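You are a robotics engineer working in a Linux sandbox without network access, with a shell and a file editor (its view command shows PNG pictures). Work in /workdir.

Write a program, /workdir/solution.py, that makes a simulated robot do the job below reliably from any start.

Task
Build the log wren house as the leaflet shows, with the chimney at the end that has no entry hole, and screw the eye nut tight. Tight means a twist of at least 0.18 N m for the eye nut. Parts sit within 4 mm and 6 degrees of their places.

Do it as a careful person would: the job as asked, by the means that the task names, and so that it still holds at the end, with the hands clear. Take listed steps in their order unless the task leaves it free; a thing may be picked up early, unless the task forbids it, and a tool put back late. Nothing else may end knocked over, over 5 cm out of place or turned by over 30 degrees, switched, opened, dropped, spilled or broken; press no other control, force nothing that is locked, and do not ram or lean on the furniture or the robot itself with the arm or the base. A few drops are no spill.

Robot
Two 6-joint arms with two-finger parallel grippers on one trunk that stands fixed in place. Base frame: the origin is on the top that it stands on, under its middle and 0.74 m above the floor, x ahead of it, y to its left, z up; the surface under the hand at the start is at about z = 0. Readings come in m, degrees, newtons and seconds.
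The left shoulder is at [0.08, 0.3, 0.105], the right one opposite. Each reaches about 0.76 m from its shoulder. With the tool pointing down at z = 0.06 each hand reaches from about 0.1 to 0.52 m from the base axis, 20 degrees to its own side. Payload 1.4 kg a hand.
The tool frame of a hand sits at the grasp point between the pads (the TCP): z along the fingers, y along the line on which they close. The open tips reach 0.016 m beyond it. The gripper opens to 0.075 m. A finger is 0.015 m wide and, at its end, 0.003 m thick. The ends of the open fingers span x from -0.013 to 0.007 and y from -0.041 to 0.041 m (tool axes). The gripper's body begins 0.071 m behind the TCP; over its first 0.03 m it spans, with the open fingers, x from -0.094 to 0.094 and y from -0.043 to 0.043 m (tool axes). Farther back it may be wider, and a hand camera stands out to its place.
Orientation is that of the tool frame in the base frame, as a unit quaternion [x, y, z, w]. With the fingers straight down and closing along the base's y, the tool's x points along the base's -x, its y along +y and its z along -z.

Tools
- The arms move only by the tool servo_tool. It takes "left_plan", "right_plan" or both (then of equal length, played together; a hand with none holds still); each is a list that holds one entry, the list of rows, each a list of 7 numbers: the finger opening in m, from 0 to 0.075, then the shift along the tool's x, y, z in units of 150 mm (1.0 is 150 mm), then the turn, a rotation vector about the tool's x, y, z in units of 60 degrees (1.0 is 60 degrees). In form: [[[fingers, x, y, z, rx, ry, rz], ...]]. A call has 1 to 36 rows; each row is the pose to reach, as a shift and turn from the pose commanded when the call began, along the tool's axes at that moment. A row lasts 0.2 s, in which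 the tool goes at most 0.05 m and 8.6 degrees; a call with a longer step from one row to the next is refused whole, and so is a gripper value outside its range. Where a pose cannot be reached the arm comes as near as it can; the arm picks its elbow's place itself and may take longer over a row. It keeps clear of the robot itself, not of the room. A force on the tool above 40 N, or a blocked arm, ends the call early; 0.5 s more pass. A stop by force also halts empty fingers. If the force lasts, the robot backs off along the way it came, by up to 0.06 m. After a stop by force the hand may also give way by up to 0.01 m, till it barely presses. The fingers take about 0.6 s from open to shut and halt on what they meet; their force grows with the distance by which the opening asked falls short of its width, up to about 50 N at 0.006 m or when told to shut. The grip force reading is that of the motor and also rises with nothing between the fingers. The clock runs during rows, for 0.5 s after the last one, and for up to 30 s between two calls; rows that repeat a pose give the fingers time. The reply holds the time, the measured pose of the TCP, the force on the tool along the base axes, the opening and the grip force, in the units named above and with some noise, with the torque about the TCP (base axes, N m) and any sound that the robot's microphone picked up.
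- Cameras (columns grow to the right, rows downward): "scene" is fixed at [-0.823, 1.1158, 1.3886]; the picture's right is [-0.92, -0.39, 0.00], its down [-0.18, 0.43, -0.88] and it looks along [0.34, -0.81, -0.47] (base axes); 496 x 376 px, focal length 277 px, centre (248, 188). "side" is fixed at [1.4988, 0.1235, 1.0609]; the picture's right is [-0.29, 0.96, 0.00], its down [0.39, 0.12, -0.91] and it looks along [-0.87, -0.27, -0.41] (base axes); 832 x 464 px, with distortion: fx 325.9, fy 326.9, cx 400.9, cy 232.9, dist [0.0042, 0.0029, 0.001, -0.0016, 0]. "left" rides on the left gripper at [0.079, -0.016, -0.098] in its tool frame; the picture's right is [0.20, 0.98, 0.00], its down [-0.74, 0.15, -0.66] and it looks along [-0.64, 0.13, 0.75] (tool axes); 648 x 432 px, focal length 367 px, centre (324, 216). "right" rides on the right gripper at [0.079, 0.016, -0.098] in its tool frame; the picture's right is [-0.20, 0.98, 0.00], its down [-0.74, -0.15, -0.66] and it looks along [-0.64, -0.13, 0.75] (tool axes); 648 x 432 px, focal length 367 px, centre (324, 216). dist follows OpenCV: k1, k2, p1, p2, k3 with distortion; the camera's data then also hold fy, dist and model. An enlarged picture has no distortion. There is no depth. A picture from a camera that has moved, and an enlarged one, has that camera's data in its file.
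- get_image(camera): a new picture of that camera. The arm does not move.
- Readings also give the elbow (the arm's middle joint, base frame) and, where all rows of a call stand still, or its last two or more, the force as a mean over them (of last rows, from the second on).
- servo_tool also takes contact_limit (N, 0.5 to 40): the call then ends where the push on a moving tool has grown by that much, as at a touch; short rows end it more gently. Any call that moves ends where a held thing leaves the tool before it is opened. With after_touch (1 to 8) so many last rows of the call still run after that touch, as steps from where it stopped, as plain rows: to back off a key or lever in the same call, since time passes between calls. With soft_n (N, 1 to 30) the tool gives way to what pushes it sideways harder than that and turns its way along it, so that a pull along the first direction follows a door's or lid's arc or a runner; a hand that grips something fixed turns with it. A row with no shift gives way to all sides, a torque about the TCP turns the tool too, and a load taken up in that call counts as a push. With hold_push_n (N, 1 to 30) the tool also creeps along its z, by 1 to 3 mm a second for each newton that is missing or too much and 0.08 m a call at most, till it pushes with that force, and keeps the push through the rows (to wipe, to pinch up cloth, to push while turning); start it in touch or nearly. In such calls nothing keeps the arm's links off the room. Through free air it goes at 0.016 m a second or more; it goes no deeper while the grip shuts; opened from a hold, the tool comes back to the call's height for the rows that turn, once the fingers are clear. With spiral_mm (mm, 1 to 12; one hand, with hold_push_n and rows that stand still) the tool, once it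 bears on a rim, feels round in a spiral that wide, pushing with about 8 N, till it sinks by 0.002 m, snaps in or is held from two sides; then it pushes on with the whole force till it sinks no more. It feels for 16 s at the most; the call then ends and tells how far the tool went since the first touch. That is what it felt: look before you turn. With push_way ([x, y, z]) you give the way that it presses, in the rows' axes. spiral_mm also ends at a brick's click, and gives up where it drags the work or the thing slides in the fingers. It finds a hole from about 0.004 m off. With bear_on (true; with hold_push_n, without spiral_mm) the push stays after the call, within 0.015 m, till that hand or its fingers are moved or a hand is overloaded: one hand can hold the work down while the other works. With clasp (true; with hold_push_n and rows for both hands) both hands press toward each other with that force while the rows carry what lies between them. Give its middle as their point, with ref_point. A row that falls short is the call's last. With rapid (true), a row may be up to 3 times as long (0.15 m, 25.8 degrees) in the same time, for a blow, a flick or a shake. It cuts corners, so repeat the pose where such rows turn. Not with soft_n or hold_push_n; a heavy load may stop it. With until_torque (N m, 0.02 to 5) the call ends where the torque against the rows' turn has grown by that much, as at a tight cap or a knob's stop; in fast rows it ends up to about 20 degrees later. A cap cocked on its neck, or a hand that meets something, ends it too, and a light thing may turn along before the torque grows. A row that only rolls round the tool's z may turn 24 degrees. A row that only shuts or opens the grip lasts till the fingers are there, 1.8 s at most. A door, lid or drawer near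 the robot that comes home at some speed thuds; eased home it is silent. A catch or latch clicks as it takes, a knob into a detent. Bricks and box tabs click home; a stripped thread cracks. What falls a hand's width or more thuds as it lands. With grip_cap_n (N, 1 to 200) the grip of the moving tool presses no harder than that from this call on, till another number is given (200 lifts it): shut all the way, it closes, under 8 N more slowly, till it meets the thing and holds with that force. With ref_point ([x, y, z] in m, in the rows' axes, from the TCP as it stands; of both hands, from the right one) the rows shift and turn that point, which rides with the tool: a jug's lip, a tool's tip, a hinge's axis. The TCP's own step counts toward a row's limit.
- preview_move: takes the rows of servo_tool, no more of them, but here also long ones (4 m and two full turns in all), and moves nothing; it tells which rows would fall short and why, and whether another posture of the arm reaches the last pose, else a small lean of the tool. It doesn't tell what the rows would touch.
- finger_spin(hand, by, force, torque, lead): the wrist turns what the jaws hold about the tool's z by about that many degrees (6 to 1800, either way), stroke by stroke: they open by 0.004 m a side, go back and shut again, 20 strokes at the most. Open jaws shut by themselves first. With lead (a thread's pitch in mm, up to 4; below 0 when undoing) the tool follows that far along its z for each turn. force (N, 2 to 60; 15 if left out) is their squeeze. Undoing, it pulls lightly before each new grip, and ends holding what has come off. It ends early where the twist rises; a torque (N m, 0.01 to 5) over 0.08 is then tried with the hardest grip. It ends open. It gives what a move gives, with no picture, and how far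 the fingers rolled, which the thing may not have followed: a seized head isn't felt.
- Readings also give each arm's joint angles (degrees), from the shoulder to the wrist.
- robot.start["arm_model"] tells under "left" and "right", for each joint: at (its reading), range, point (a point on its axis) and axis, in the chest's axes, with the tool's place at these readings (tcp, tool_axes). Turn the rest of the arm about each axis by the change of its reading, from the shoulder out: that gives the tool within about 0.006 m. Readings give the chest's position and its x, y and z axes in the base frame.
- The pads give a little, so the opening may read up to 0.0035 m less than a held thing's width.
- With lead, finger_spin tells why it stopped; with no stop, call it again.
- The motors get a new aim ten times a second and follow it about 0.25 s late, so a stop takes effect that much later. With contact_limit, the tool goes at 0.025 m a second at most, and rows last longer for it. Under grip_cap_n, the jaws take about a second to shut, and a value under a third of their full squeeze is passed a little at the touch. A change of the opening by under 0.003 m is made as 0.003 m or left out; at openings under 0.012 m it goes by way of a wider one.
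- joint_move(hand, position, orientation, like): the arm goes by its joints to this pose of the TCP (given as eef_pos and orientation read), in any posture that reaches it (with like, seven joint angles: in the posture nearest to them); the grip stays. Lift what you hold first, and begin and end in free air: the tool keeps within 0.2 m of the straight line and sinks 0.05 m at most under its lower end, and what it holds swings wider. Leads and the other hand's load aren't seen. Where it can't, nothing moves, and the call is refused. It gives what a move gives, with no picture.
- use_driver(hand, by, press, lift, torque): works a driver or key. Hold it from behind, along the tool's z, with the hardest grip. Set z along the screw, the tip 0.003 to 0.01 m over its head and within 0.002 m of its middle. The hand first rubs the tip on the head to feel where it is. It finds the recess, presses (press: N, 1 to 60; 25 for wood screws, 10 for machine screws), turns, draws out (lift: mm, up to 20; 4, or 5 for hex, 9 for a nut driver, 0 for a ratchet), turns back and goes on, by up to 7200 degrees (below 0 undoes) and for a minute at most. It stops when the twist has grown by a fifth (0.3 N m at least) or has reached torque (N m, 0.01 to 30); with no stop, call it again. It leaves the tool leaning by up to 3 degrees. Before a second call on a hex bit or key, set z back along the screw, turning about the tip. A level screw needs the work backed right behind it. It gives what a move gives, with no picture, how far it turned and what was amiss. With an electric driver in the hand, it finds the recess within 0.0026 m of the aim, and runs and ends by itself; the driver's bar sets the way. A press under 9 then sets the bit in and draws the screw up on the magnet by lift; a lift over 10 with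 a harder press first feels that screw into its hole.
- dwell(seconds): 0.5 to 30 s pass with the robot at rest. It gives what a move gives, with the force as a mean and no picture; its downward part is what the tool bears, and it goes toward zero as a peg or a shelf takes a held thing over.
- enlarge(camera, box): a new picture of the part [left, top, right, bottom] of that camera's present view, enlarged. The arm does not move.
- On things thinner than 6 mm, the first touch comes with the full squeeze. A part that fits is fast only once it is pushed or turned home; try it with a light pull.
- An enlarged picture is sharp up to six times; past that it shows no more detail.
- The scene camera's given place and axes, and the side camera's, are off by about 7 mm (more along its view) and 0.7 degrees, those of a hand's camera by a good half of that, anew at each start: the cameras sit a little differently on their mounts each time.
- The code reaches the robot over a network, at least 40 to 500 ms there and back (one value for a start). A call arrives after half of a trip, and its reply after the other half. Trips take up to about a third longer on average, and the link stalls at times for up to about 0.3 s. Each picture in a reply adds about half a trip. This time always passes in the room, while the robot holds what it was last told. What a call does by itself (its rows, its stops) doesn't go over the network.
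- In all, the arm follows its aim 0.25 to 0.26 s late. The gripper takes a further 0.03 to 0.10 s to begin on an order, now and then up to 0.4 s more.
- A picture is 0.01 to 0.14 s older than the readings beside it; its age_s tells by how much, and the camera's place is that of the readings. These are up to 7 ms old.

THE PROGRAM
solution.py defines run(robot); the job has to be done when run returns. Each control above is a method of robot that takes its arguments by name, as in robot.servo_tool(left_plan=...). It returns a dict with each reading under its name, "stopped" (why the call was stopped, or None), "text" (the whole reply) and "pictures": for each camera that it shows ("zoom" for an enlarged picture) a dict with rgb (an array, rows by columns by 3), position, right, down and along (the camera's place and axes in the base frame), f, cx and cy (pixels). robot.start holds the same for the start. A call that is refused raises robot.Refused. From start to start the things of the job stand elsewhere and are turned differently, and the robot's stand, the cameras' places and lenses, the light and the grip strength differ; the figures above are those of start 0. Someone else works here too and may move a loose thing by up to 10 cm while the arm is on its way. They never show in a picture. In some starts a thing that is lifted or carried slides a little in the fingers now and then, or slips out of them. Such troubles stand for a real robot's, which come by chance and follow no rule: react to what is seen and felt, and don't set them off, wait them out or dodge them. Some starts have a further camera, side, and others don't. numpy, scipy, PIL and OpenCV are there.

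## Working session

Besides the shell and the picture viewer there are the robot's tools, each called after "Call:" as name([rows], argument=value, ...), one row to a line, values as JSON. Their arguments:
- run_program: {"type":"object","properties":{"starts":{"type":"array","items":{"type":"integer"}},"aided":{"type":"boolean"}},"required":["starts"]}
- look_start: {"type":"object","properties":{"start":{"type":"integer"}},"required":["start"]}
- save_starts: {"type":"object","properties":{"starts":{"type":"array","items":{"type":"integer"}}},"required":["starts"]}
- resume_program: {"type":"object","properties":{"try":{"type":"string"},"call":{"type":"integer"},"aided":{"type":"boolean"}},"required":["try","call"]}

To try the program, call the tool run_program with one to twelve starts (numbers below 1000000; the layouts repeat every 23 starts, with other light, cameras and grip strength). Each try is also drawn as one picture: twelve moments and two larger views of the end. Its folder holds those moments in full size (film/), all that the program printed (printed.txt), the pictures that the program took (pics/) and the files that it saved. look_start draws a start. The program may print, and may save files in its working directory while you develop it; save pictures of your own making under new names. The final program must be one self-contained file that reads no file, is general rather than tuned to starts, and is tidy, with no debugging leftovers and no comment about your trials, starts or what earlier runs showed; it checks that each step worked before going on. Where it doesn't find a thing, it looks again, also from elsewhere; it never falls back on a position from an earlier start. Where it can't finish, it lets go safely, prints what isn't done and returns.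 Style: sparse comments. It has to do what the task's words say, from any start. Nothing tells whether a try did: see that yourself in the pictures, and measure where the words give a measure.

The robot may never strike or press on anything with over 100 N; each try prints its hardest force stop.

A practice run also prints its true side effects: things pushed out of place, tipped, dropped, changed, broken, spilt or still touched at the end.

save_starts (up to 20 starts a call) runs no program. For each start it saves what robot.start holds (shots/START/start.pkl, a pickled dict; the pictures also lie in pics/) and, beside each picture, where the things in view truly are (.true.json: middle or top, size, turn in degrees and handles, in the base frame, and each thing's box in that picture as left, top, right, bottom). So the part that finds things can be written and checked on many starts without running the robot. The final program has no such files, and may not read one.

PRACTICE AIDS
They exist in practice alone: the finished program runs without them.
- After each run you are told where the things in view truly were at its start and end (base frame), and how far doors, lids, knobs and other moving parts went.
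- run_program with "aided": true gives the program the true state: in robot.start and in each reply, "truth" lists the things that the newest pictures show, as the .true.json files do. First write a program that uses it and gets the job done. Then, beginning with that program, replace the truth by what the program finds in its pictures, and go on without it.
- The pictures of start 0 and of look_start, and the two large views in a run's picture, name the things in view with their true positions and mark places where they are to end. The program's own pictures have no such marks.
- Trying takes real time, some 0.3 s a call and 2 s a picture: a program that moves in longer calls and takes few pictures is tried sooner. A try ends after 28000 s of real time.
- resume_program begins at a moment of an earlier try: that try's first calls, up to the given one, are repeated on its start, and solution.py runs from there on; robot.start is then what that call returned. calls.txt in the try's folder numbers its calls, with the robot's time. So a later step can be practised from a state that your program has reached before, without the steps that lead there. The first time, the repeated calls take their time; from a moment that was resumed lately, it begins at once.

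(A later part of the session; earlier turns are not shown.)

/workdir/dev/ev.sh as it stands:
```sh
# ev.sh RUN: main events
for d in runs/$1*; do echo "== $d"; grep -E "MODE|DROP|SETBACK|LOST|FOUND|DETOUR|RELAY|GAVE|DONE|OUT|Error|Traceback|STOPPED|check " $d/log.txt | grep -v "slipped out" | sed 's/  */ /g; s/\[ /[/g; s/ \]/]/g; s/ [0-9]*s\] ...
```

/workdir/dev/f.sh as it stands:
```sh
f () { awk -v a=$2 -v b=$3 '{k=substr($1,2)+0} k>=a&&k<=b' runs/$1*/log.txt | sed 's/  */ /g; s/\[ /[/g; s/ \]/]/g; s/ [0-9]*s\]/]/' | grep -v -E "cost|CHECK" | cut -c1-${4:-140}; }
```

Call:
run_program(starts=[138,125,128,132,134,131,141,130])

```text
start 138: the program ran to its end; ended at 1819 s after 935 calls; force stops 0; side effects: none; picture: runs/046_start138/film.png
truly, at the start (base frame, m): notched log middle [0.189, 0.142, 0.011], turned -93.0 degrees; notched log middle [0.239, 0.179, 0.011], turned -84.0 degrees; notched log middle [0.314, 0.175, 0.011], turned -80.0 degrees; notched log middle [0.379, 0.177, 0.011], turned -89.0 degrees; notched log middle [0.04, -0.159, 0.011], turned 167.0 degrees; notched log middle [0.425, 0.161, 0.011], turned -89.0 degrees; notched log middle [0.561, 0.18, 0.011], turned -112.0 degrees; notched log middle [0.287, -0.218, 0.011], turned -91.0 degrees; notched log middle [0.481, -0.257, 0.011], turned -84.0 degrees; notched log middle [0.33, -0.219, 0.011], turned -91.0 degrees; notched log middle [0.381, -0.23, 0.011], turned -87.0 degrees; notched log middle [0.43, -0.223, 0.011], turned -90.0 degrees; entry gable middle [0.476, 0.365, 0.035], turned 8.0 degrees; plain gable middle [0.523, -0.056, 0.035], turned 87.0 degrees; roof board middle [0.282, 0.341, 0.011], turned -90.0 degrees; roof board middle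 [0.274, -0.387, 0.011], turned -85.0 degrees
truly, at the end (base frame, m): notched log middle [0.336, 0.03, 0.039], turned -2.0 degrees; notched log middle [0.279, -0.023, 0.027], turned -92.0 degrees; notched log middle [0.337, 0.03, 0.062], turned -2.0 degrees; notched log middle [0.279, -0.022, 0.05], turned -92.0 degrees; notched log middle [0.334, -0.079, 0.084], turned -2.0 degrees; notched log middle [0.281, -0.023, 0.073], turned 88.0 degrees; notched log middle [0.338, 0.031, 0.085], turned -2.0 degrees; notched log middle [0.389, -0.027, 0.027], turned -92.0 degrees; notched log middle [0.39, -0.027, 0.073], turned -92.0 degrees; notched log middle [0.39, -0.026, 0.05], turned -92.0 degrees; notched log middle [0.332, -0.079, 0.039], turned 178.0 degrees; notched log middle [0.333, -0.079, 0.062], turned 178.0 degrees; entry gable middle [0.281, -0.021, 0.119], turned -93.0 degrees; plain gable middle [0.391, -0.026, 0.119], turned 87.0 degrees; roof board middle [0.339, 0.032, 0.128], turned -92.0 degrees; roof board middle [0.333, -0.079, 0.127], turned -93.0 degrees
The house is built and the eye nut is tight.

start 125: the program ran to its end; ended at 1860 s after 879 calls; force stops 0; side effects: none; picture: runs/046_start125/film.png
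truly, at the start (base frame, m): notched log middle [0.131, 0.151, 0.011], turned -86.0 degrees; notched log middle [0.204, 0.159, 0.011], turned -75.0 degrees; notched log middle [0.311, 0.166, 0.011], turned -67.0 degrees; notched log middle [0.38, 0.169, 0.011], turned -90.0 degrees; notched log middle [0.167, -0.234, 0.011], turned -106.0 degrees; notched log middle [0.428, 0.21, 0.011], turned -85.0 degrees; notched log middle [0.483, 0.176, 0.011], turned -85.0 degrees; notched log middle [0.273, -0.21, 0.011], turned -95.0 degrees; notched log middle [0.541, -0.242, 0.011], turned 86.0 degrees; notched log middle [0.33, -0.207, 0.011], turned -91.0 degrees; notched log middle [0.372, -0.221, 0.011], turned -89.0 degrees; notched log middle [0.447, -0.234, 0.011], turned -108.0 degrees; entry gable middle [0.61, 0.254, 0.035], turned 169.0 degrees; plain gable middle [0.496, -0.053, 0.035], turned -84.0 degrees; roof board middle [0.269, 0.34, 0.011], turned -93.0 degrees; roof board middle [0.268, -0.391, 0.011], turned -88.0 degrees
truly, at the end (base frame, m): notched log middle [0.39, -0.028, 0.05], turned -93.0 degrees; notched log middle [0.28, -0.023, 0.027], turned -92.0 degrees; notched log middle [0.28, -0.023, 0.05], turned -93.0 degrees; notched log middle [0.337, 0.03, 0.039], turned -3.0 degrees; notched log middle [0.338, 0.03, 0.084], turned -2.0 degrees; notched log middle [0.338, 0.029, 0.062], turned -3.0 degrees; notched log middle [0.281, -0.024, 0.073], turned -92.0 degrees; notched log middle [0.39, -0.027, 0.027], turned -92.0 degrees; notched log middle [0.334, -0.08, 0.085], turned 178.0 degrees; notched log middle [0.333, -0.081, 0.062], turned 177.0 degrees; notched log middle [0.332, -0.08, 0.039], turned 177.0 degrees; notched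 log middle [0.391, -0.028, 0.073], turned -93.0 degrees; entry gable middle [0.281, -0.022, 0.119], turned 88.0 degrees; plain gable middle [0.391, -0.026, 0.119], turned -92.0 degrees; roof board middle [0.337, 0.032, 0.128], turned -92.0 degrees; roof board middle [0.334, -0.079, 0.128], turned -92.0 degrees
The house is built and the eye nut is tight.

start 128: the program ran to its end; ended at 1638 s after 800 calls; force stops 0; side effects: none; picture: runs/046_start128/film.png
truly, at the start (base frame, m): notched log middle [0.174, 0.175, 0.011], turned -102.0 degrees; notched log middle [0.283, 0.212, 0.011], turned -93.0 degrees; notched log middle [0.334, 0.206, 0.011], turned -95.0 degrees; notched log middle [0.38, 0.219, 0.011], turned -90.0 degrees; notched log middle [0.106, -0.106, 0.011], turned 111.0 degrees; notched log middle [0.433, 0.249, 0.011], turned 93.0 degrees; notched log middle [0.513, 0.198, 0.011], turned -94.0 degrees; notched log middle [0.213, -0.106, 0.011], turned -83.0 degrees; notched log middle [0.49, -0.205, 0.011], turned -94.0 degrees; notched log middle [0.329, -0.162, 0.011], turned -87.0 degrees; notched log middle [0.382, -0.197, 0.011], turned -95.0 degrees; notched log middle [0.439, -0.182, 0.011], turned -84.0 degrees; entry gable middle [0.632, 0.353, 0.035], turned -41.0 degrees; plain gable middle [0.547, 0.008, 0.035], turned 83.0 degrees; roof board middle [0.239, 0.371, 0.011], turned -89.0 degrees; roof board middle [0.254, -0.337, 0.011], turned -93.0 degrees
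truly, at the end (base frame, m): notched log middle [0.336, 0.08, 0.039], turned -2.0 degrees; notched log middle [0.337, 0.079, 0.062], turned -2.0 degrees; notched log middle [0.39, 0.023, 0.027], turned -92.0 degrees; notched log middle [0.338, 0.079, 0.085], turned -2.0 degrees; notched log middle [0.333, -0.03, 0.039], turned -2.0 degrees; notched log middle [0.39, 0.023, 0.05], turned 88.0 degrees; notched log middle [0.335, -0.03, 0.084], turned -2.0 degrees; notched log middle [0.279, 0.026, 0.027], turned -92.0 degrees; notched log middle [0.391, 0.023, 0.073], turned -92.0 degrees; notched log middle [0.28, 0.026, 0.05], turned -92.0 degrees; notched log middle [0.334, -0.03, 0.062], turned 178.0 degrees; notched log middle [0.281, 0.026, 0.073], turned -92.0 degrees; entry gable middle [0.281, 0.027, 0.119], turned -92.0 degrees; plain gable middle [0.391, 0.024, 0.119], turned 88.0 degrees; roof board middle [0.337, 0.081, 0.128], turned -92.0 degrees; roof board middle [0.335, -0.03, 0.128], turned -92.0 degrees
The house is built and the eye nut is tight.

start 132: the program ran to its end; ended at 2068 s after 1085 calls; force stops 0; side effects: none; picture: runs/046_start132/film.png
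truly, at the start (base frame, m): notched log middle [0.133, 0.18, 0.011], turned -93.0 degrees; notched log middle [0.221, 0.19, 0.011], turned -76.0 degrees; notched log middle [0.281, 0.173, 0.011], turned -87.0 degrees; notched log middle [0.329, 0.158, 0.011], turned -86.0 degrees; notched log middle [0.074, -0.123, 0.011], turned 39.0 degrees; notched log middle [0.386, 0.169, 0.011], turned -93.0 degrees; notched log middle [0.461, 0.17, 0.011], turned -73.0 degrees; notched log middle [0.209, -0.214, 0.011], turned -87.0 degrees; notched log middle [0.46, -0.192, 0.011], turned -85.0 degrees; notched log middle [0.284, -0.215, 0.011], turned -92.0 degrees; notched log middle [0.336, -0.223, 0.011], turned -85.0 degrees; notched log middle [0.398, -0.241, 0.011], turned -81.0 degrees; entry gable middle [0.568, 0.26, 0.035], turned 65.0 degrees; plain gable middle [0.471, -0.005, 0.035], turned -91.0 degrees; roof board middle [0.381, 0.335, 0.011], turned -82.0 degrees; roof board middle [0.261, -0.374, 0.011], turned -89.0 degrees
truly, at the end (base frame, m): notched log middle [0.283, -0.079, 0.084], turned 178.0 degrees; notched log middle [0.285, 0.029, 0.039], turned -2.0 degrees; notched log middle [0.229, -0.025, 0.05], turned -92.0 degrees; notched log middle [0.287, 0.029, 0.062], turned -2.0 degrees; notched log middle [0.229, -0.024, 0.027], turned 89.0 degrees; notched log middle [0.229, -0.023, 0.073], turned -92.0 degrees; notched log middle [0.34, -0.027, 0.073], turned -93.0 degrees; notched log middle [0.287, 0.031, 0.084], turned -2.0 degrees; notched log middle [0.282, -0.081, 0.062], turned 178.0 degrees; notched log middle [0.34, -0.027, 0.027], turned -92.0 degrees; notched log middle [0.282, -0.081, 0.039], turned 178.0 degrees; notched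 log middle [0.339, -0.028, 0.05], turned 88.0 degrees; entry gable middle [0.23, -0.021, 0.119], turned -92.0 degrees; plain gable middle [0.34, -0.026, 0.119], turned -92.0 degrees; roof board middle [0.287, 0.032, 0.128], turned -92.0 degrees; roof board middle [0.282, -0.079, 0.127], turned -92.0 degrees
The house is built and the eye nut is tight.

start 134: the program ran to its end; ended at 1506 s after 790 calls; force stops 0; side effects: none; picture: runs/046_start134/film.png
truly, at the start (base frame, m): notched log middle [0.162, 0.171, 0.011], turned -77.0 degrees; notched log middle [0.224, 0.178, 0.011], turned -86.0 degrees; notched log middle [0.307, 0.18, 0.011], turned -76.0 degrees; notched log middle [0.368, 0.169, 0.011], turned -91.0 degrees; notched log middle [0.174, -0.171, 0.011], turned -53.0 degrees; notched log middle [0.418, 0.225, 0.011], turned -81.0 degrees; notched log middle [0.486, 0.074, 0.011], turned -93.0 degrees; notched log middle [0.275, -0.214, 0.011], turned -91.0 degrees; notched log middle [0.474, -0.192, 0.011], turned -89.0 degrees; notched log middle [0.33, -0.219, 0.011], turned -91.0 degrees; notched log middle [0.38, -0.22, 0.011], turned -89.0 degrees; notched log middle [0.428, -0.21, 0.011], turned -85.0 degrees; entry gable middle [0.618, 0.288, 0.035], turned -176.0 degrees; plain gable middle [0.526, -0.222, 0.035], turned -91.0 degrees; roof board middle [0.272, 0.344, 0.011], turned -88.0 degrees; roof board middle [0.25, -0.39, 0.011], turned 101.0 degrees
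truly, at the end (base frame, m): notched log middle [0.335, -0.08, 0.062], turned 179.0 degrees; notched log middle [0.336, 0.03, 0.039], turned -2.0 degrees; notched log middle [0.391, -0.026, 0.073], turned -91.0 degrees; notched log middle [0.337, 0.03, 0.062], turned -1.0 degrees; notched log middle [0.334, -0.081, 0.039], turned -2.0 degrees; notched log middle [0.337, 0.031, 0.084], turned -2.0 degrees; notched log middle [0.334, -0.079, 0.085], turned 178.0 degrees; notched log middle [0.39, -0.027, 0.05], turned -91.0 degrees; notched log middle [0.281, -0.023, 0.073], turned -91.0 degrees; notched log middle [0.28, -0.023, 0.027], turned -92.0 degrees; notched log middle [0.39, -0.027, 0.027], turned -92.0 degrees; notched log middle [0.28, -0.023, 0.05], turned -91.0 degrees; entry gable middle [0.281, -0.022, 0.119], turned 88.0 degrees; plain gable middle [0.391, -0.026, 0.119], turned -92.0 degrees; roof board middle [0.338, 0.032, 0.128], turned -92.0 degrees; roof board middle [0.334, -0.079, 0.128], turned 88.0 degrees
The house is built and the eye nut is tight.

start 131: the program ran to its end; ended at 1788 s after 819 calls; force stops 0; side effects: none; picture: runs/046_start131/film.png
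truly, at the start (base frame, m): notched log middle [0.208, 0.157, 0.011], turned -81.0 degrees; notched log middle [0.27, 0.181, 0.011], turned -88.0 degrees; notched log middle [0.319, 0.158, 0.011], turned -92.0 degrees; notched log middle [0.365, 0.178, 0.011], turned -85.0 degrees; notched log middle [0.176, -0.207, 0.011], turned -29.0 degrees; notched log middle [0.422, 0.182, 0.011], turned -85.0 degrees; notched log middle [0.511, 0.209, 0.011], turned 97.0 degrees; notched log middle [0.291, -0.218, 0.011], turned -89.0 degrees; notched log middle [0.484, -0.259, 0.011], turned -93.0 degrees; notched log middle [0.335, -0.219, 0.011], turned -86.0 degrees; notched log middle [0.384, -0.215, 0.011], turned -87.0 degrees; notched log middle [0.43, -0.223, 0.011], turned -90.0 degrees; entry gable middle [0.585, 0.362, 0.035], turned -176.0 degrees; plain gable middle [0.461, -0.013, 0.035], turned -80.0 degrees; roof board middle [0.375, 0.336, 0.011], turned -94.0 degrees; roof board middle [0.325, -0.385, 0.011], turned -91.0 degrees
truly, at the end (base frame, m): notched log middle [0.28, -0.024, 0.027], turned -92.0 degrees; notched log middle [0.337, 0.03, 0.084], turned -1.0 degrees; notched log middle [0.339, 0.029, 0.062], turned -2.0 degrees; notched log middle [0.337, 0.029, 0.039], turned -2.0 degrees; notched log middle [0.281, -0.025, 0.05], turned 88.0 degrees; notched log middle [0.392, -0.027, 0.073], turned -92.0 degrees; notched log middle [0.334, -0.079, 0.084], turned 178.0 degrees; notched log middle [0.39, -0.027, 0.027], turned -92.0 degrees; notched log middle [0.282, -0.023, 0.073], turned -92.0 degrees; notched log middle [0.391, -0.028, 0.05], turned -92.0 degrees; notched log middle [0.334, -0.081, 0.039], turned 178.0 degrees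; notched log middle [0.335, -0.081, 0.062], turned 178.0 degrees; entry gable middle [0.281, -0.023, 0.119], turned 89.0 degrees; plain gable middle [0.391, -0.025, 0.119], turned -91.0 degrees; roof board middle [0.336, 0.032, 0.127], turned -91.0 degrees; roof board middle [0.335, -0.079, 0.128], turned -91.0 degrees
The house is built and the eye nut is tight.

start 141: the program ran to its end; ended at 1826 s after 908 calls; force stops 0; side effects: none; picture: runs/046_start141/film.png
truly, at the start (base frame, m): notched log middle [0.19, 0.244, 0.011], turned -98.0 degrees; notched log middle [0.28, 0.257, 0.011], turned -89.0 degrees; notched log middle [0.323, 0.258, 0.011], turned -87.0 degrees; notched log middle [0.384, 0.268, 0.011], turned -87.0 degrees; notched log middle [0.159, -0.117, 0.011], turned -9.0 degrees; notched log middle [0.545, 0.198, 0.011], turned -91.0 degrees; notched log middle [0.479, 0.307, 0.011], turned -100.0 degrees; notched log middle [0.28, -0.109, 0.011], turned -99.0 degrees; notched log middle [0.481, -0.158, 0.011], turned -98.0 degrees; notched log middle [0.33, -0.119, 0.011], turned -91.0 degrees; notched log middle [0.388, -0.11, 0.011], turned -89.0 degrees; notched log middle [0.43, -0.123, 0.011], turned -90.0 degrees; entry gable middle [0.491, 0.45, 0.035], turned 13.0 degrees; plain gable middle [0.457, 0.085, 0.035], turned 83.0 degrees; roof board middle [0.271, 0.43, 0.011], turned -94.0 degrees; roof board middle [0.319, -0.28, 0.011], turned -93.0 degrees
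truly, at the end (base frame, m): notched log middle [0.335, 0.129, 0.039], turned -1.0 degrees; notched log middle [0.28, 0.076, 0.027], turned 89.0 degrees; notched log middle [0.28, 0.075, 0.05], turned -91.0 degrees; notched log middle [0.337, 0.128, 0.062], turned 179.0 degrees; notched log middle [0.39, 0.073, 0.05], turned -91.0 degrees; notched log middle [0.337, 0.13, 0.085], turned 179.0 degrees; notched log middle [0.335, 0.018, 0.062], turned -1.0 degrees; notched log middle [0.334, 0.02, 0.039], turned 179.0 degrees; notched log middle [0.336, 0.02, 0.084], turned 179.0 degrees; notched log middle [0.282, 0.075, 0.073], turned -91.0 degrees; notched log middle [0.389, 0.074, 0.027], turned -91.0 degrees; notched log middle [0.391, 0.073, 0.073], turned -91.0 degrees; entry gable middle [0.281, 0.076, 0.119], turned -91.0 degrees; plain gable middle [0.391, 0.075, 0.119], turned 89.0 degrees; roof board middle [0.337, 0.131, 0.128], turned -90.0 degrees; roof board middle [0.336, 0.02, 0.128], turned -91.0 degrees
The house is built and the eye nut is tight.

start 130: the program ran to its end; ended at 1773 s after 847 calls; force stops 0; side effects: none; picture: runs/046_start130/film.png
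truly, at the start (base frame, m): notched log middle [0.175, 0.25, 0.011], turned -70.0 degrees; notched log middle [0.262, 0.282, 0.011], turned -82.0 degrees; notched log middle [0.323, 0.28, 0.011], turned -91.0 degrees; notched log middle [0.371, 0.268, 0.011], turned -84.0 degrees; notched log middle [0.172, -0.101, 0.011], turned -106.0 degrees; notched log middle [0.427, 0.256, 0.011], turned -93.0 degrees; notched log middle [0.546, 0.295, 0.011], turned -90.0 degrees; notched log middle [0.262, -0.124, 0.011], turned -79.0 degrees; notched log middle [0.548, -0.136, 0.011], turned -92.0 degrees; notched log middle [0.336, -0.125, 0.011], turned -91.0 degrees; notched log middle [0.38, -0.12, 0.011], turned -89.0 degrees; notched log middle [0.489, -0.134, 0.011], turned -90.0 degrees; entry gable middle [0.627, 0.347, 0.035], turned 80.0 degrees; plain gable middle [0.46, 0.055, 0.035], turned 100.0 degrees; roof board middle [0.314, 0.435, 0.011], turned -93.0 degrees; roof board middle [0.333, -0.277, 0.011], turned -88.0 degrees
truly, at the end (base frame, m): notched log middle [0.391, 0.075, 0.073], turned 89.0 degrees; notched log middle [0.39, 0.073, 0.027], turned -92.0 degrees; notched log middle [0.281, 0.078, 0.05], turned -92.0 degrees; notched log middle [0.337, 0.131, 0.039], turned 178.0 degrees; notched log middle [0.28, 0.077, 0.027], turned -92.0 degrees; notched log middle [0.391, 0.074, 0.05], turned 88.0 degrees; notched log middle [0.336, 0.132, 0.084], turned -1.0 degrees; notched log middle [0.337, 0.131, 0.062], turned -2.0 degrees; notched log middle [0.335, 0.022, 0.084], turned 179.0 degrees; notched log middle [0.334, 0.021, 0.039], turned 178.0 degrees; notched log middle [0.334, 0.022, 0.061], turned 178.0 degrees; notched log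 middle [0.281, 0.078, 0.073], turned -91.0 degrees; entry gable middle [0.281, 0.076, 0.119], turned -90.0 degrees; plain gable middle [0.391, 0.076, 0.119], turned 90.0 degrees; roof board middle [0.336, 0.132, 0.128], turned -90.0 degrees; roof board middle [0.335, 0.021, 0.127], turned -90.0 degrees
The house is built and the eye nut is tight.
```

```bash
cd /workdir; bash dev/ev.sh 046 110; grep -h "NUT dwell" runs/046*/log.txt; cat dev/ends.py; python dev/ends.py 046
```

```text
== runs/046_start125
[404] DETOUR 11 log [0.17 -0.23 0.01] right [-33.15 0. 8.49] lean 14.00 roll 0.00 [296.59 182.93 10.55] [77.42
[630] DETOUR 17 chimney [0.21 0.02 -0.] left [-0. -3.44 28.18] lean 21.00 roll 0.00 [266.86 238.95 0.] [11.52 
[681] DETOUR 18 nut [0.17 -0.1 0.01] right [0. 9.8 2.29] lean 97.00 roll 0.00 [148.74 -161.51 12.5] [66.89 -18
== runs/046_start128
[509] LOST roof [255.19 -333.82 -0.12]
[509] SETBACK a part is not where it was
[517] FOUND roof False [339.89 -291.53 -0.2] [0.51 0.74 -3.63]
[603] DETOUR 18 nut [0.13 0.04 0.01] right [0. 9.46 1.11] lean 104.00 roll 0.00 [200.81 -265.06 12.5] [29.72 -
== runs/046_start130
[374] DETOUR 11 log [0.54 0.3 0.01] left [69.85 0. 8.49] lean 14.00 roll 0.00 [310.64 282.81 10.55] [-5.05 9.5
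[378] LOST log [538.12 296.29 10.47]
[378] SETBACK a part is not where it was
[385] FOUND log False [536.71 351.55 10.44] [-0.11 0.11 90.16]
[396] SETBACK the arm fell short
[602] SETBACK a straight move is out of reach
[640] DETOUR 18 nut [0.11 0.05 0.01] right [0. 10.05 4.73] lean 83.00 roll 0.00 [123.93 -118.38 12.5] [67.36 -
== runs/046_start131
[615] DETOUR 18 nut [0.15 -0.04 0.01] left [0. 9.69 7.15] lean 69.00 roll 0.00 [298.49 292.76 12.5] [13.87 -1.
== runs/046_start132
[87] LOST log [207.78 -214.84 10.75]
[87] SETBACK a part is not where it was
[95] FOUND log False [155.59 -214.2 11.29] [0.02 0.03 91.73]
[398] DETOUR 11 log [0.16 -0.21 0.01] left [35.28 -0. 7.36] lean 42.00 roll 0.00 [363.56 179.22 10.55] [-25.18
[575] OUT plain 0.83
[575] OUT roof 1
[575] SETBACK the house is not as it was left
[585] DETOUR 13 roof [0.28 -0.08 0.12] right [-1. 0. 23.] lean 0.00 roll 0.00 [322.48 -317.46 0.] [-6.22 8.85 
[606] LOST plain [339.9 -32.89 84.53]
[606] SETBACK a part is not where it was
[630] check plain 0.78 [342.14 -29.21 87.93]
[630] FOUND plain True [342.14 -29.21 87.93] [-12.33 -12.17 88.93]
[642] OUT entry 0.38
[642] LOST entry [229.59 -26.02 86.77]
[654] FOUND entry True [232.63 -26.3 89.19] [12.24 -12.13 -89.77]
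[660] DETOUR 12 entry [0.23 -0.03 0.09] left [-0.72 0. 57.03] lean 14.00 roll 0.00 [471.35 292.05 0.] [-0.84 2
[792] DETOUR 16 ridge [0.56 -0.37 -0.] right [0.72 -0. 19.03] lean 14.00 roll 0.00 [264.91 -254.43 0.] [13.13 
[810] LOST ridge [265.56 -257.38 0.06]
[817] FOUND ridge False [268.12 -261.32 -0.17] [0.42 -0.41 -161.42]
[875] DETOUR 18 nut [0.13 0.02 0.01] left [0. 9.69 1.85] lean 111.00 roll -16.77 [206.49 241.47 12.5] [-17.64 
== runs/046_start134
[528] DETOUR 17 chimney [0.21 0.04 0.] right [-0. -4.83 27.16] lean 35.00 roll 0.00 [307.97 -234.24 0.] [-14.7
[533] LOST chimney [214.6 43.18 0.13]
[533] SETBACK a part is not where it was
[542] FOUND chimney False [214.29 43.29 0.07] [-0.02 0.02 -112.88]
[569] DETOUR 18 nut [0.09 -0.02 0.01] left [13. 10.05 4.27] lean 97.00 roll -17.86 [181.21 207.03 12.5] [-29.1
== runs/046_start138
[308] SETBACK the arm fell short
[314] LOST log [426.1 161.25 10.68]
[314] SETBACK a part is not where it was
[325] FOUND log False [495.33 96.07 10.63] [-0.03 -0.03 -88.5]
[397] SETBACK the arm fell short
[435] DETOUR 11 log [0.56 0.18 0.01] left [-24.89 0. 7.48] lean 28.00 roll 0.00 [251.36 198.03 10.55] [-11.5 1
[620] DETOUR 16 ridge [0.62 -0.37 -0.] right [58. -3.81 36.3] lean 28.00 roll 0.00 [261.94 218.65 0.] [65.25 4
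[703] DETOUR 18 nut [0.18 -0.21 0.01] right [0. 10.05 4.27] lean 97.00 roll 17.86 [204.58 -261.68 12.5] [7.96 
== runs/046_start141
[70] SETBACK the arm fell short
[609] DETOUR 17 chimney [0.13 0.24 0.] left [3.44 -13. 28.18] lean 21.00 roll 0.00 [470.88 308.72 0.] [15.72 3
[668] SETBACK the arm fell short
[677] SETBACK the arm fell short
[678] DETOUR 18 nut [0.18 -0.01 0.01] left [0. 10.46 4.37] lean 88.00 roll 0.00 [144.79 85.5 12.5] [-72.53 19.
[854 1807s] NUT dwell [-0.16 -0.05  0.44]
[775 1584s] NUT dwell [-0.22  0.08  0.42]
[818 1707s] NUT dwell [0.06 0.3  0.37]
[820 1710s] NUT dwell [-0.01  0.16  0.42]
[822 1712s] NUT dwell [-0.15  0.02  0.52]
[792 1728s] NUT dwell [-0.24  0.06  0.32]
[794 1731s] NUT dwell [-0.12 -0.08  0.42]
[1058 2015s] NUT dwell [-0.15 -0.06  0.37]
[1060 2018s] NUT dwell [-0.16  0.01  0.43]
[749 1429s] NUT dwell [0.23 0.23 0.34]
[763 1456s] NUT dwell [-0.15  0.19  0.3 ]
[765 1458s] NUT dwell [0.12 0.06 0.42]
[907 1762s] NUT dwell [-0.21  0.06  0.4 ]
[909 1764s] NUT dwell [-0.01  0.34  0.45]
[879 1772s] NUT dwell [-0.02  0.08  0.36]
[881 1775s] NUT dwell [0.02 0.09 0.39]
[883 1777s] NUT dwell [0.08 0.13 0.46]
from lib import *
ims=[];lab=[]
for d in sorted(glob.glob(f'/workdir/runs/{sys.argv[1]}*')):
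    P=sorted(glob.glob(d+'/pics/*.png'),key=lambda f:int(os.path.basename(f).split('_')[0]))
    for f in [P[int(k)] for k in sys.argv[2:]] or P[-1:]:
        ims.append(cv2.resize(cv2.imread(f)[...,::-1],(648,432)).copy());lab.append(d.split('start')[-1]+' '+os.path.basename(f))
sheet(ims,'/workdir/v/a.png',4,.75,lab)
```

View /workdir/v/a.png

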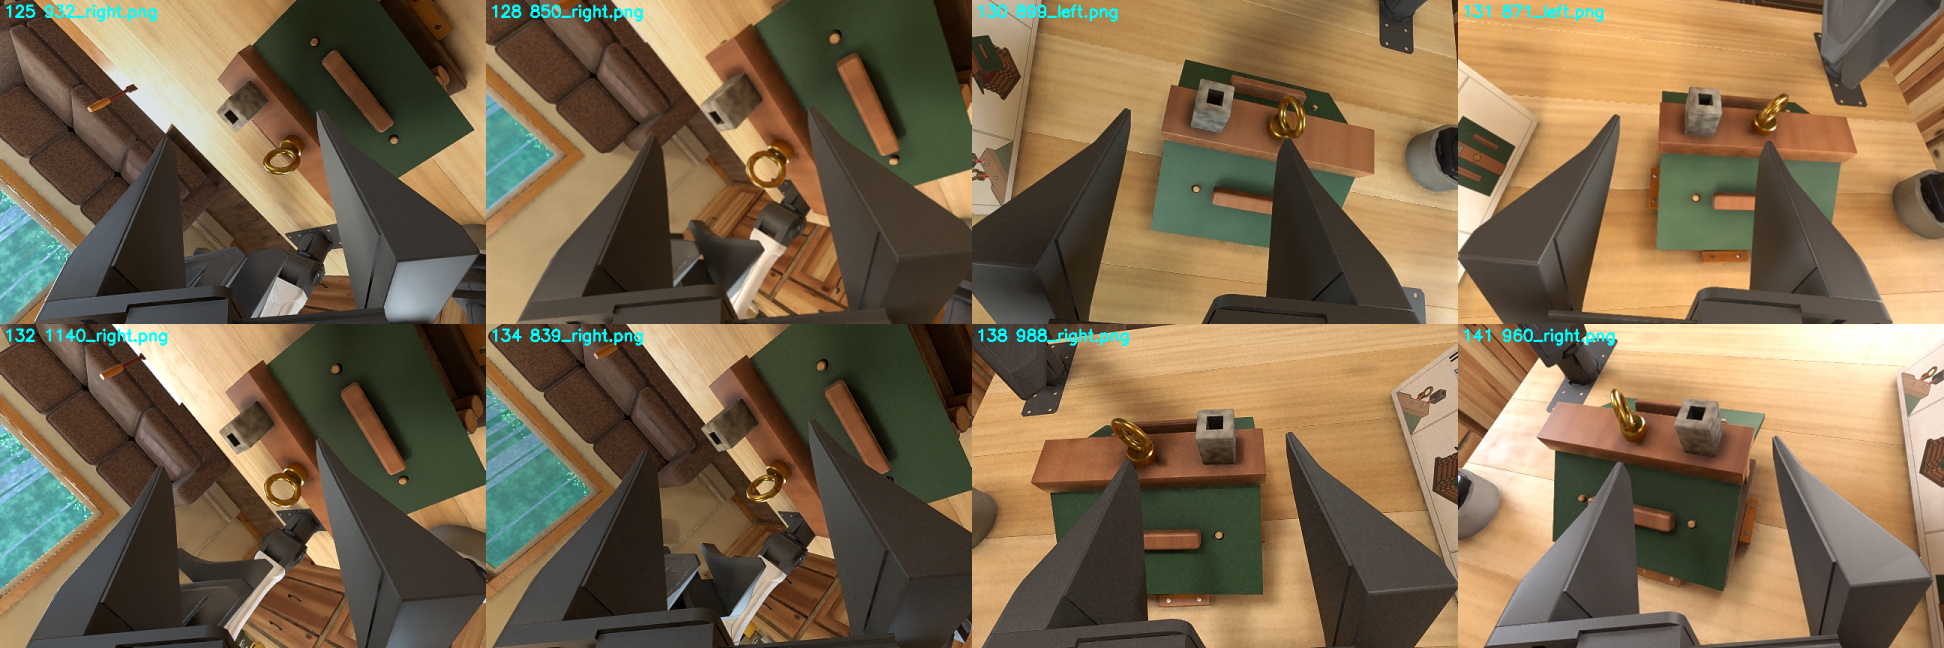

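```bash
cd /workdir; source dev/f.sh; f 046_start132 440 700 170 | grep -v "settle\|rehearse" | head -150
```

```text
[441] fit log 0.75 d=[-0.18 0.08 -0.27] [-0.45 -0.01 -0.06] | marks 0.56 [0.13 0.03 0.02 0.01 0.04 0.02] [0.09 0.01 0.01 0.03 0.04 -0.02]
[443] peck [1.09 -0.63 -2.1] [0.03 -0.13 -0.06] [-0. -0.25 -0.22 0.53 -0.11 0.05]
[445] fit log 0.78 d=[0.15 -0.05 0.32] [0.19 0.02 0.11] | marks 0.61 [0.16 -0.03 -0.11 0.17 0.17 0.09] [-0.28 0.02 0.34 -0.16 0.48 -0.31]
[445] misfit [0.48 -0.78 -0.91 0.49 -2.19 -0.87] [0.16 0.02 0.73]
[445] shear [4.72 -1. 0.]
[448] fit log 0.78 d=[-0.08 -0.03 -0.21] [0.13 0.07 -0.05] | marks 0.60 [-0.05 -0.1 0.02 0.08 -0.09 -0.01] [0.04 0.01 0.05 -0.01 0.09 0.]
[448] shear [1.9 0.06 -0.]
[451] fit log 0.77 d=[0.03 -0.02 0.07] [0.11 -0.01 0.03] | marks 0.62 [-0.1 -0.08 0.01 0.09 -0.13 -0.04] [0.05 0.03 0.05 -0.03 0.12 -0.]
[451] shear [0.68 -0.06 -0.]
[455] fit log 0.77 d=[-1.14 -0.34 -0.28] [-0.87 0.08 -0.48] | marks 0.64 [-0.06 -0.02 -0. 0.03 -0.06 0.04] [0.05 0.01 0.02 0.03 0.03 -0.02]
[455] PLACED log 0 0.77 [284.15 29.81 85.2]
[455] misfit [-0.96 -0.58 -0.35 -0.96 0.19 -0.21] [-0.87 0.08 -0.4]
[455] PLAN 12 plain [0.47 -0.01 -0.] right [1.57 -0. 56.89] lean 21.00 roll 0.00 [337.96 -25.31 85.48] [44.01 15.97 81.04 63.58 14.23 -39.67]
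[460] fit roof 0.78 d=[-1.38 2.34 -0.12] [-0.18 -0.32 -0.48] plain 0.82 d=[-1.1 0.92 0.06] [-0.89 -0.05 0.03] |0.80
[464] grip plain 20.20 [-0.44 -0.17 -0.51]
[466] regard 0.78 [2.24 0.02 1.86] [-0.39 -1.39 -0.22]
[466] fit plain 0.78 d=[0. 0. 0.] [0. 0. 0.] |
[473] fit plain 0.82 d=[0.13 -0.17 2.13] [0.56 1.12 0.22] | marks 0.48 [-0.04 -0.06 -0.02 0.04 -0.01 -0.06] [0.15 -0.01 -0.04 -0.05 0. 0.01]
[475] peck [0.39 -0.48 -0.53] [-0.08 -0.08 -0.14] [0.01 0.05 -0.98 1. -0.04 0.15]
[477] fit plain 0.85 d=[-0. 0.07 -0.24] [0. -0.15 -0.11] | marks 0.58 [-0.01 -0.17 -0.03 0.1 0.03 -0.22] [0.15 -0.01 -0.06 -0.01 -0.03 0.01]
[477] misfit [0.51 -0.57 0.11 0.51 -0.96 -0.19] [0.01 -0.16 0.2]
[477] shear [2.52 0.54 0.]
[480] fit plain 0.84 d=[0.13 0.01 0.1] [-0.02 -0.05 -0.06] | marks 0.58 [0.13 -0.12 -0.01 0.04 -0.02 -0.2] [0.15 0. -0.11 0.01 -0.01 -0.01]
[480] shear [1.16 -0.32 -0.]
[484] fit plain 0.85 d=[0.08 -0.02 0.03] [0.33 -0.05 0.88] | marks 0.59 [0.06 -0.08 -0.02 0.06 0.05 -0.02] [0.09 -0.02 -0.07 -0.08 -0.01 0.]
[484] PLACED plain 0 0.85 [338.6 -25.01 85.51]
[484] misfit [0.7 1.17 0.08 0.72 -0.84 -0.02] [0.33 -0.05 1.05]
[484] PLAN 13 entry [0.57 0.26 -0.] left [-3.94 0. 55.87] lean 42.00 roll 0.00 [228.46 -24.84 85.48] [-54.07 -4.59 110.87 37.32 -25.07 26.3]
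[487] fit roof 0.73 d=[-0.07 0.24 0.03] [-0.06 0.07 1.28] entry 0.76 d=[-0.55 0.88 -0.02] [-0.2 0.07 -0.15] |
[491] grip entry 20.20 [-1.38 -0.35 -1.31]
[493] regard 0.82 [0.37 -0.46 1.75] [-0.68 -0.01 -0.15]
[493] fit entry 0.82 d=[0. 0. 0.] [0. 0. 0.] |
[502] fit entry 0.83 d=[-0.87 0.2 0.1] [0.14 0.19 0.16] | marks 0.53 [0.02 -0.02 -0.03 -0.03 -0.01 -0.06] [0.02 0.02 -0.01 -0.07 -0. 0.01]
[506] peck [1.87 -1.36 -1.36] [-0.33 -0.22 -0.16] [-0.13 -0.16 -0.48 0.56 -0.34 -0.23]
[508] fit entry 0.84 d=[-0.46 0.1 0.05] [0.13 0.41 -0.08] | marks 0.55 [0.16 -0.2 -0.07 -0.05 -0.09 -0.04] [0.04 0.08 -0.06 -0.11 0.02 0.12]
[508] misfit [0.25 -0.57 0.08 0.25 -0.37 0.01] [-0.09 -0.04 -0.11]
[508] shear [1.92 0.44 -0.]
[511] fit entry 0.84 d=[0.07 0.07 -0.04] [0.09 0.14 -0.06] | marks 0.56 [0.13 -0.13 0. -0.04 -0.17 -0.05] [-0.01 0.01 -0.01 -0.04 -0.02 0.05]
[511] shear [0.61 0.81 -0.]
[515] fit entry 0.82 d=[0.4 0.11 0.21] [-0.14 -0.12 0.56] | marks 0.47 [0.08 -0.04 -0.05 -0.07 0.01 -0.] [0. 0.01 -0. -0.02 0.01 0.01]
[515] PLACED entry 0 0.82 [228.98 -26.19 85.69]
[515] misfit [0.54 0.67 0.32 0.54 -0.31 0.09] [-0.14 -0.12 0.51]
[515] PLAN 14 roof [0.26 -0.38 -0.] right [-1. 0. 23.] lean 0.00 roll 0.00 [283.71 -74.55 120.01] [24.5 -3.07 111.36 51.6 31.13 32.14]
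[518] fit roof 0.78 d=[0.94 -0.06 0.13] [-0.48 -0.15 -0.06] |
[522] grip roof 13.20 [0.69 0.64 -0.44]
[524] regard 0.69 [-2.12 0.93 -2.51] [0.77 0.26 -0.09]
[524] fit roof 0.69 d=[0. 0. 0.] [0. 0. 0.] |
[533] fit roof 0.71 d=[0.75 -0.06 0.24] [-0.46 0.19 -0.01] | marks 0.40 [-0.06 -0.04 -0.03 -0.01 0.06 0.02] [0.13 -0. -0.02 0. -0.01 -0.08]
[533] regard 0.71 [0.02 0.01 0.01] [-0.03 -0.01 0.01]
[533] fit roof 0.71 d=[0. 0. 0.] [0. 0. 0.] |
[535] peck [-0.58 0.64 1.13] [0.17 0.07 0.19] [-0.04 0.08 -0.12 0.09 -0.17 -0.25]
[536] down [0.49 -1.97 -2.31]
[538] fit roof 0.59 d=[0.13 -0.11 0.16] [-0.09 -0.08 0.07] | marks 0.44 [-0.45 -0.23 -0.01 0.18 0.27 -0.23] [0.17 0.01 -0.09 -0.02 -0.14 -0.18]
[538] regard 0.59 [-0.05 0.01 -0.01] [-0.03 0.01 -0.01]
[538] fit roof 0.59 d=[0. 0. 0.] [0. 0. 0.] |
[538] misfit [-0.33 0.8 1.53 -0.33 0.79 1.42] [-0.55 -0.05 0.01]
[538] shear [1.54 -0.11 -0.]
[542] fit roof 0.63 d=[0.03 0.5 0.39] [-0.25 0.36 0.02] | marks 0.44 [0.11 0.05 0.07 0.02 0.02 -0.] [0.02 0. -0.07 -0.09 -0.05 -0.05]
[542] PLACED roof 0 0.63 [283.4 -72.29 119.44]
[542] misfit [-0.25 1.17 -0.21 -0.25 0.9 0.31] [-0.25 0.27 0.14]
[542] PLAN 15 roof [0.38 0.33 -0.] left [-1. 0. 23.] lean 0.00 roll 0.00 [283.67 25.51 119.86] [-30.97 4.31 104.63 51.17 -30.77 -38.7]
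[545] fit roof 0.87 d=[-0.55 -1.47 0.01] [0.09 -0.17 -0.26] |
[549] grip roof 13.20 [1.11 0.18 -0.22]
[551] regard 0.73 [-1.16 -0.02 0.18] [-0.37 -0.1 0.09]
[551] fit roof 0.73 d=[0. 0. 0.] [0. 0. 0.] |
[558] fit roof 0.75 d=[-0.07 0.13 0.1] [0.37 -0.21 -0.03] | marks 0.16 [-0.07 -0.05 -0.05 -0. -0.15 -0.05] [-0.04 0.04 0.03 -0.05 -0.06 -0.03]
[560] peck [-2.11 3.01 4.73] [0.77 0.53 -0.38] [0.31 -0.4 -0.35 -0.11 -0.41 0.2]
[561] down [-1.92 5.53 1.]
[563] fit roof 0.74 d=[-0.88 -0.02 0.06] [0.48 2.66 -0.15] | marks 0.19 [0.3 -0.24 -0.04 0.12 -0.02 0.2] [-0.31 0.07 0.08 -0.08 0.55 -0.03]
[563] misfit [-3.14 -0. 1.84 -2.99 4.3 5.78] [1.81 2.02 -2.28]
[566] fit roof 0.74 d=[0.15 0.05 -0.16] [-0.1 0.16 0.05] | marks 0.17 [0.02 -0.11 -0.02 0.1 -0.03 0.03] [0. 0.05 0. -0.11 0.01 -0.01]
[569] fit nut 0.00 d=[0. 0. 0.] [0. 0. 0.] |
[572] fit |
[572] fit cleats 0.72 d=[0. 0. 0.] [0. 0. 0.] | marks 0.35 [-0.12 0.02 -0.11 0.14 0. 0.13] [-0.12 0.02 -0.11 0.14 0. 0.13]
[572] fit plain 0.42 d=[0.1 0.97 0.68] [-0.46 0.45 -1.32] |
[572] misfit [-3.94 0.67 0.34 -3.92 2.44 1.1] [-0.13 0.4 -0.92]
[572] fit roof 0.86 d=[-0.01 -0.01 0.06] [-0.04 -0.03 -0.] |
[572] misfit [-0.16 1.03 0.69 0.25 8.94 5.89] [-0.43 2.73 -4.12]
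[575] fit ridge 0.74 d=[1.01 1.95 -0.02] [0.04 0.04 -1.35] |
[575] fit cleats 0.72 d=[-0. 0. -0.] [0. -0. 0.] | marks 0.47 [-0.09 0.05 -0.17 0.16 -0.02 0.03] [-0.09 0.05 -0.17 0.16 -0.02 0.03]
[575] fit plain 0.83 d=[0.2 -0.05 -0.16] [-0.12 -0.1 -0.14] |
[575] misfit [3.97 0.91 -0.54 4. 3.65 -0.2] [0.17 0.18 -1.42]
[575] fit roof 0.88 d=[-0. -0.02 0.04] [-0. -0.01 -0.01] |
[575] misfit [-0.43 0.69 0.79 -0.42 1.27 0.96] [-0.29 0.09 -0.3]
[575] OUT plain 0.83
[575] OUT roof 1
[575] SETBACK the house is not as it was left
[577] regard 0.73 [-0.1 -0.03 -0.14] [-0.31 0.06 0.08]
[577] fit roof 0.73 d=[0. 0. 0.] [0. 0. 0.] |
[580] fit |
[581] regard 0.67 [-0.16 -0.05 -0.23] [-0.11 -0.04 0.07]
[581] fit roof 0.67 d=[0. 0. 0.] [0. 0. 0.] |
[585] fit roof 0.80 d=[1.53 0.48 0.03] [0.26 0.23 0.09] |
[585] misfit [-113.97 -0.91 -0.54 106. -3.65 -0.2] [-0.27 0.26 178.58]
[585] misfit [3.97 0.91 -0.54 4. 3.65 -0.2] [0.17 0.18 -1.42]
[585] DETOUR 13 roof [0.28 -0.08 0.12] right [-1. 0. 23.] lean 0.00 roll 0.00 [322.48 -317.46 0.] [-6.22 8.85 118.3 49.14 -0.84 13.13]
[588] fit roof 0.81 d=[0.02 -0.13 0.98] [-0.05 -0.3 -0.36] plain 0.77 d=[0.51 -0.23 0.61] [0.31 -0.1 -0.19] |
[592] grip roof 13.20 [-0.24 0.13 -0.02]
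[594] regard 0.72 [0.06 0.3 -0.94] [0.35 0.42 0.19]
[594] fit roof 0.72 d=[0. 0. 0.] [0. 0. 0.] |
[597] fit |
[598] regard 0.74 [0.01 -0.05 -0.04] [-0.01 -0.08 -0.14]
[598] fit roof 0.74 d=[0. 0. 0.] [0. 0. 0.] |
[602] fit roof 0.80 d=[2.13 1.28 0.] [-0.14 0.32 -0.71] ridge 0.00 d=[0. -0.6 0.] [-0. 0. 0.43] |
[602] misfit [-114.47 -0.49 0.17 105.49 -3.59 0.31] [-0.11 0.74 178.38]
[602] misfit [4.47 0.49 0.17 4.51 3.59 0.31] [0.48 0.07 -1.62]
[602] PLAN 13 plain [0.34 -0.03 0.09] right [2.4 -0. 56.65] lean 28.00 roll 0.00 [337.91 -27.27 85.48] [41.23 11.11 88.38 56.92 20.17 -41.66]
[606] fit roof 0.81 d=[-0.67 -2.26 0.03] [-0.12 -0.2 -0.38] plain 0.24 d=[1.12 0.01 -1.19] [1.37 -0.73 0.45] |
[606] LOST plain [339.9 -32.89 84.53]
[606] SETBACK a part is not where it was
[611] fit roof 0.73 d=[0.24 0.76 -0.01] [0.06 -0.12 0.09] nut 0.42 d=[-0.62 -0.19 -0.89] [0.08 -1.48 0.42] |
[615] fit roof 0.00 d=[0.02 1.88 -0.01] [-0.12 0. 0.08] roof 0.65 d=[-0.12 0.94 0.01] [-0. 0.02 -0.04] |0.82
[615] guess plain (0, 0) 0.66 [336.07 -87.67 -0.]
[615] guess plain (90, 0) 0.58 [350.62 39.12 10.25]
[615] guess plain (0, 0) 0.64 [314.58 -4.71 0.]
[615] guess plain (90, 0) 0.57 [350.25 55.05 10.25]
[615] guess plain (0, 0) 0.64 [317. -20.54 0.]
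[615] guess plain (90, 0) 0.56 [313.7 -14.48 10.25]
[615] seek plain 0.44
[618] fit roof 0.76 d=[0.79 -2.43 -0.06] [0.03 -0.59 -0.16] |
[618] guess plain (0, 0) 0.64 [314.98 -3.54 0.]
[618] guess plain (90, 0) 0.55 [351.71 -29.93 10.25]
[618] guess plain (0, 0) 0.65 [336.33 -21.16 0.]
[618] guess plain (90, 0) 0.62 [305.39 -15.58 10.25]
[618] guess plain (0, 0) 0.65 [317.67 -20.4 0.]
[618] guess plain (90, 0) 0.55 [351.7 -15.27 10.25]
[618] heap plain 0.38 [370.41 -39.39 58.62] -10.13
[618] heap plain 0.39 [365.89 -39.83 68.48] -10.24
[618] heap plain 0.34 [344.9 -1.31 102.55] -2.44
[618] heap plain 0.38 [344.6 -29.96 91.24] -4.38
[618] seek plain 0.48
[621] fit |
[621] guess plain (0, 0) 0.79 [270.3 -86.35 0.]
[621] guess plain (90, 0) 0.67 [294.1 -37.92 10.25]
[621] guess plain (0, 0) 0.73 [313.57 -8.99 0.]
[621] guess plain (90, 0) 0.69 [336.33 -2.38 10.25]
[621] guess plain (0, 0) 0.79 [273.12 -53.63 0.]
[621] guess plain (90, 0) 0.70 [276.41 -37.33 10.25]
[621] heap plain 0.42 [339.54 -29.18 89.36] -2.14
[621] heap plain 0.33 [344.58 -8.04 98.6] -3.50
[621] heap plain 0.41 [347.19 -29.49 90.91] -4.89
[621] heap plain 0.33 [351.25 -1.97 90.24] -4.30
[621] seek plain 0.41
[624] fit roof 0.64 d=[0.12 -1.12 0.] [-0.03 0.1 -0.06] chimney 0.62 d=[-0.29 -0.26 0.] [0. -0.01 -1.55] |
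[624] guess plain (0, 0) 0.99 [273.36 -71.97 0.]
[624] guess plain (90, 0) 1.00 [303.96 -36.72 10.25]
[624] guess plain (0, 0) 0.92 [293.9 -9.43 0.]
[624] guess plain (90, 0) 0.94 [256.93 -25.99 10.25]
[624] guess plain (0, 0) 0.94 [284.02 -39.1 -0.]
[624] guess plain (90, 0) 0.88 [307.42 -21.45 10.25]
```

```bash
cd /workdir; cat dev/show.py; python dev/show.py 046_start132 542 558 563 566; source dev/f.sh; f 046_start132 542 566 170 | grep "rehearse"; sed -n '551,560p' runs/046_start132/calls.txt | cut -c1-200
```

```text
from lib import *
run=sys.argv[1];ims=[];lab=[];raw='raw' in sys.argv
for k in sys.argv[2:]:
    if not k.isdigit():continue
    W,loose,marks,bodies=loadfit(run,k)
    for w in W[:4]:
        ims.append(w.rgb if raw else draw(w,[*loose,*marks],[b for b in bodies if b not in loose and b not in marks]));lab.append(k)
sheet(ims,'/workdir/v/a.png',3 if len(ims)>4 else 2,1 if len(ims)>4 else 1.3,lab)
[559] rehearse [0.26 -0.21 13.68] [-0.07 0.08 -0.01] [0.02 -0.15 0.02 0.12 0.1 0.02] [0. 0.]
551 960.7 s get_image
552 962.3 s joint_move
553 966.1 s servo_tool
554 967.3 s joint_move
555 969.9 s servo_tool
556 971.2 s servo_tool
557 971.2 s get_image
558 971.3 s enlarge
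559 974.2 s servo_tool
560 976.0 s servo_tool
```

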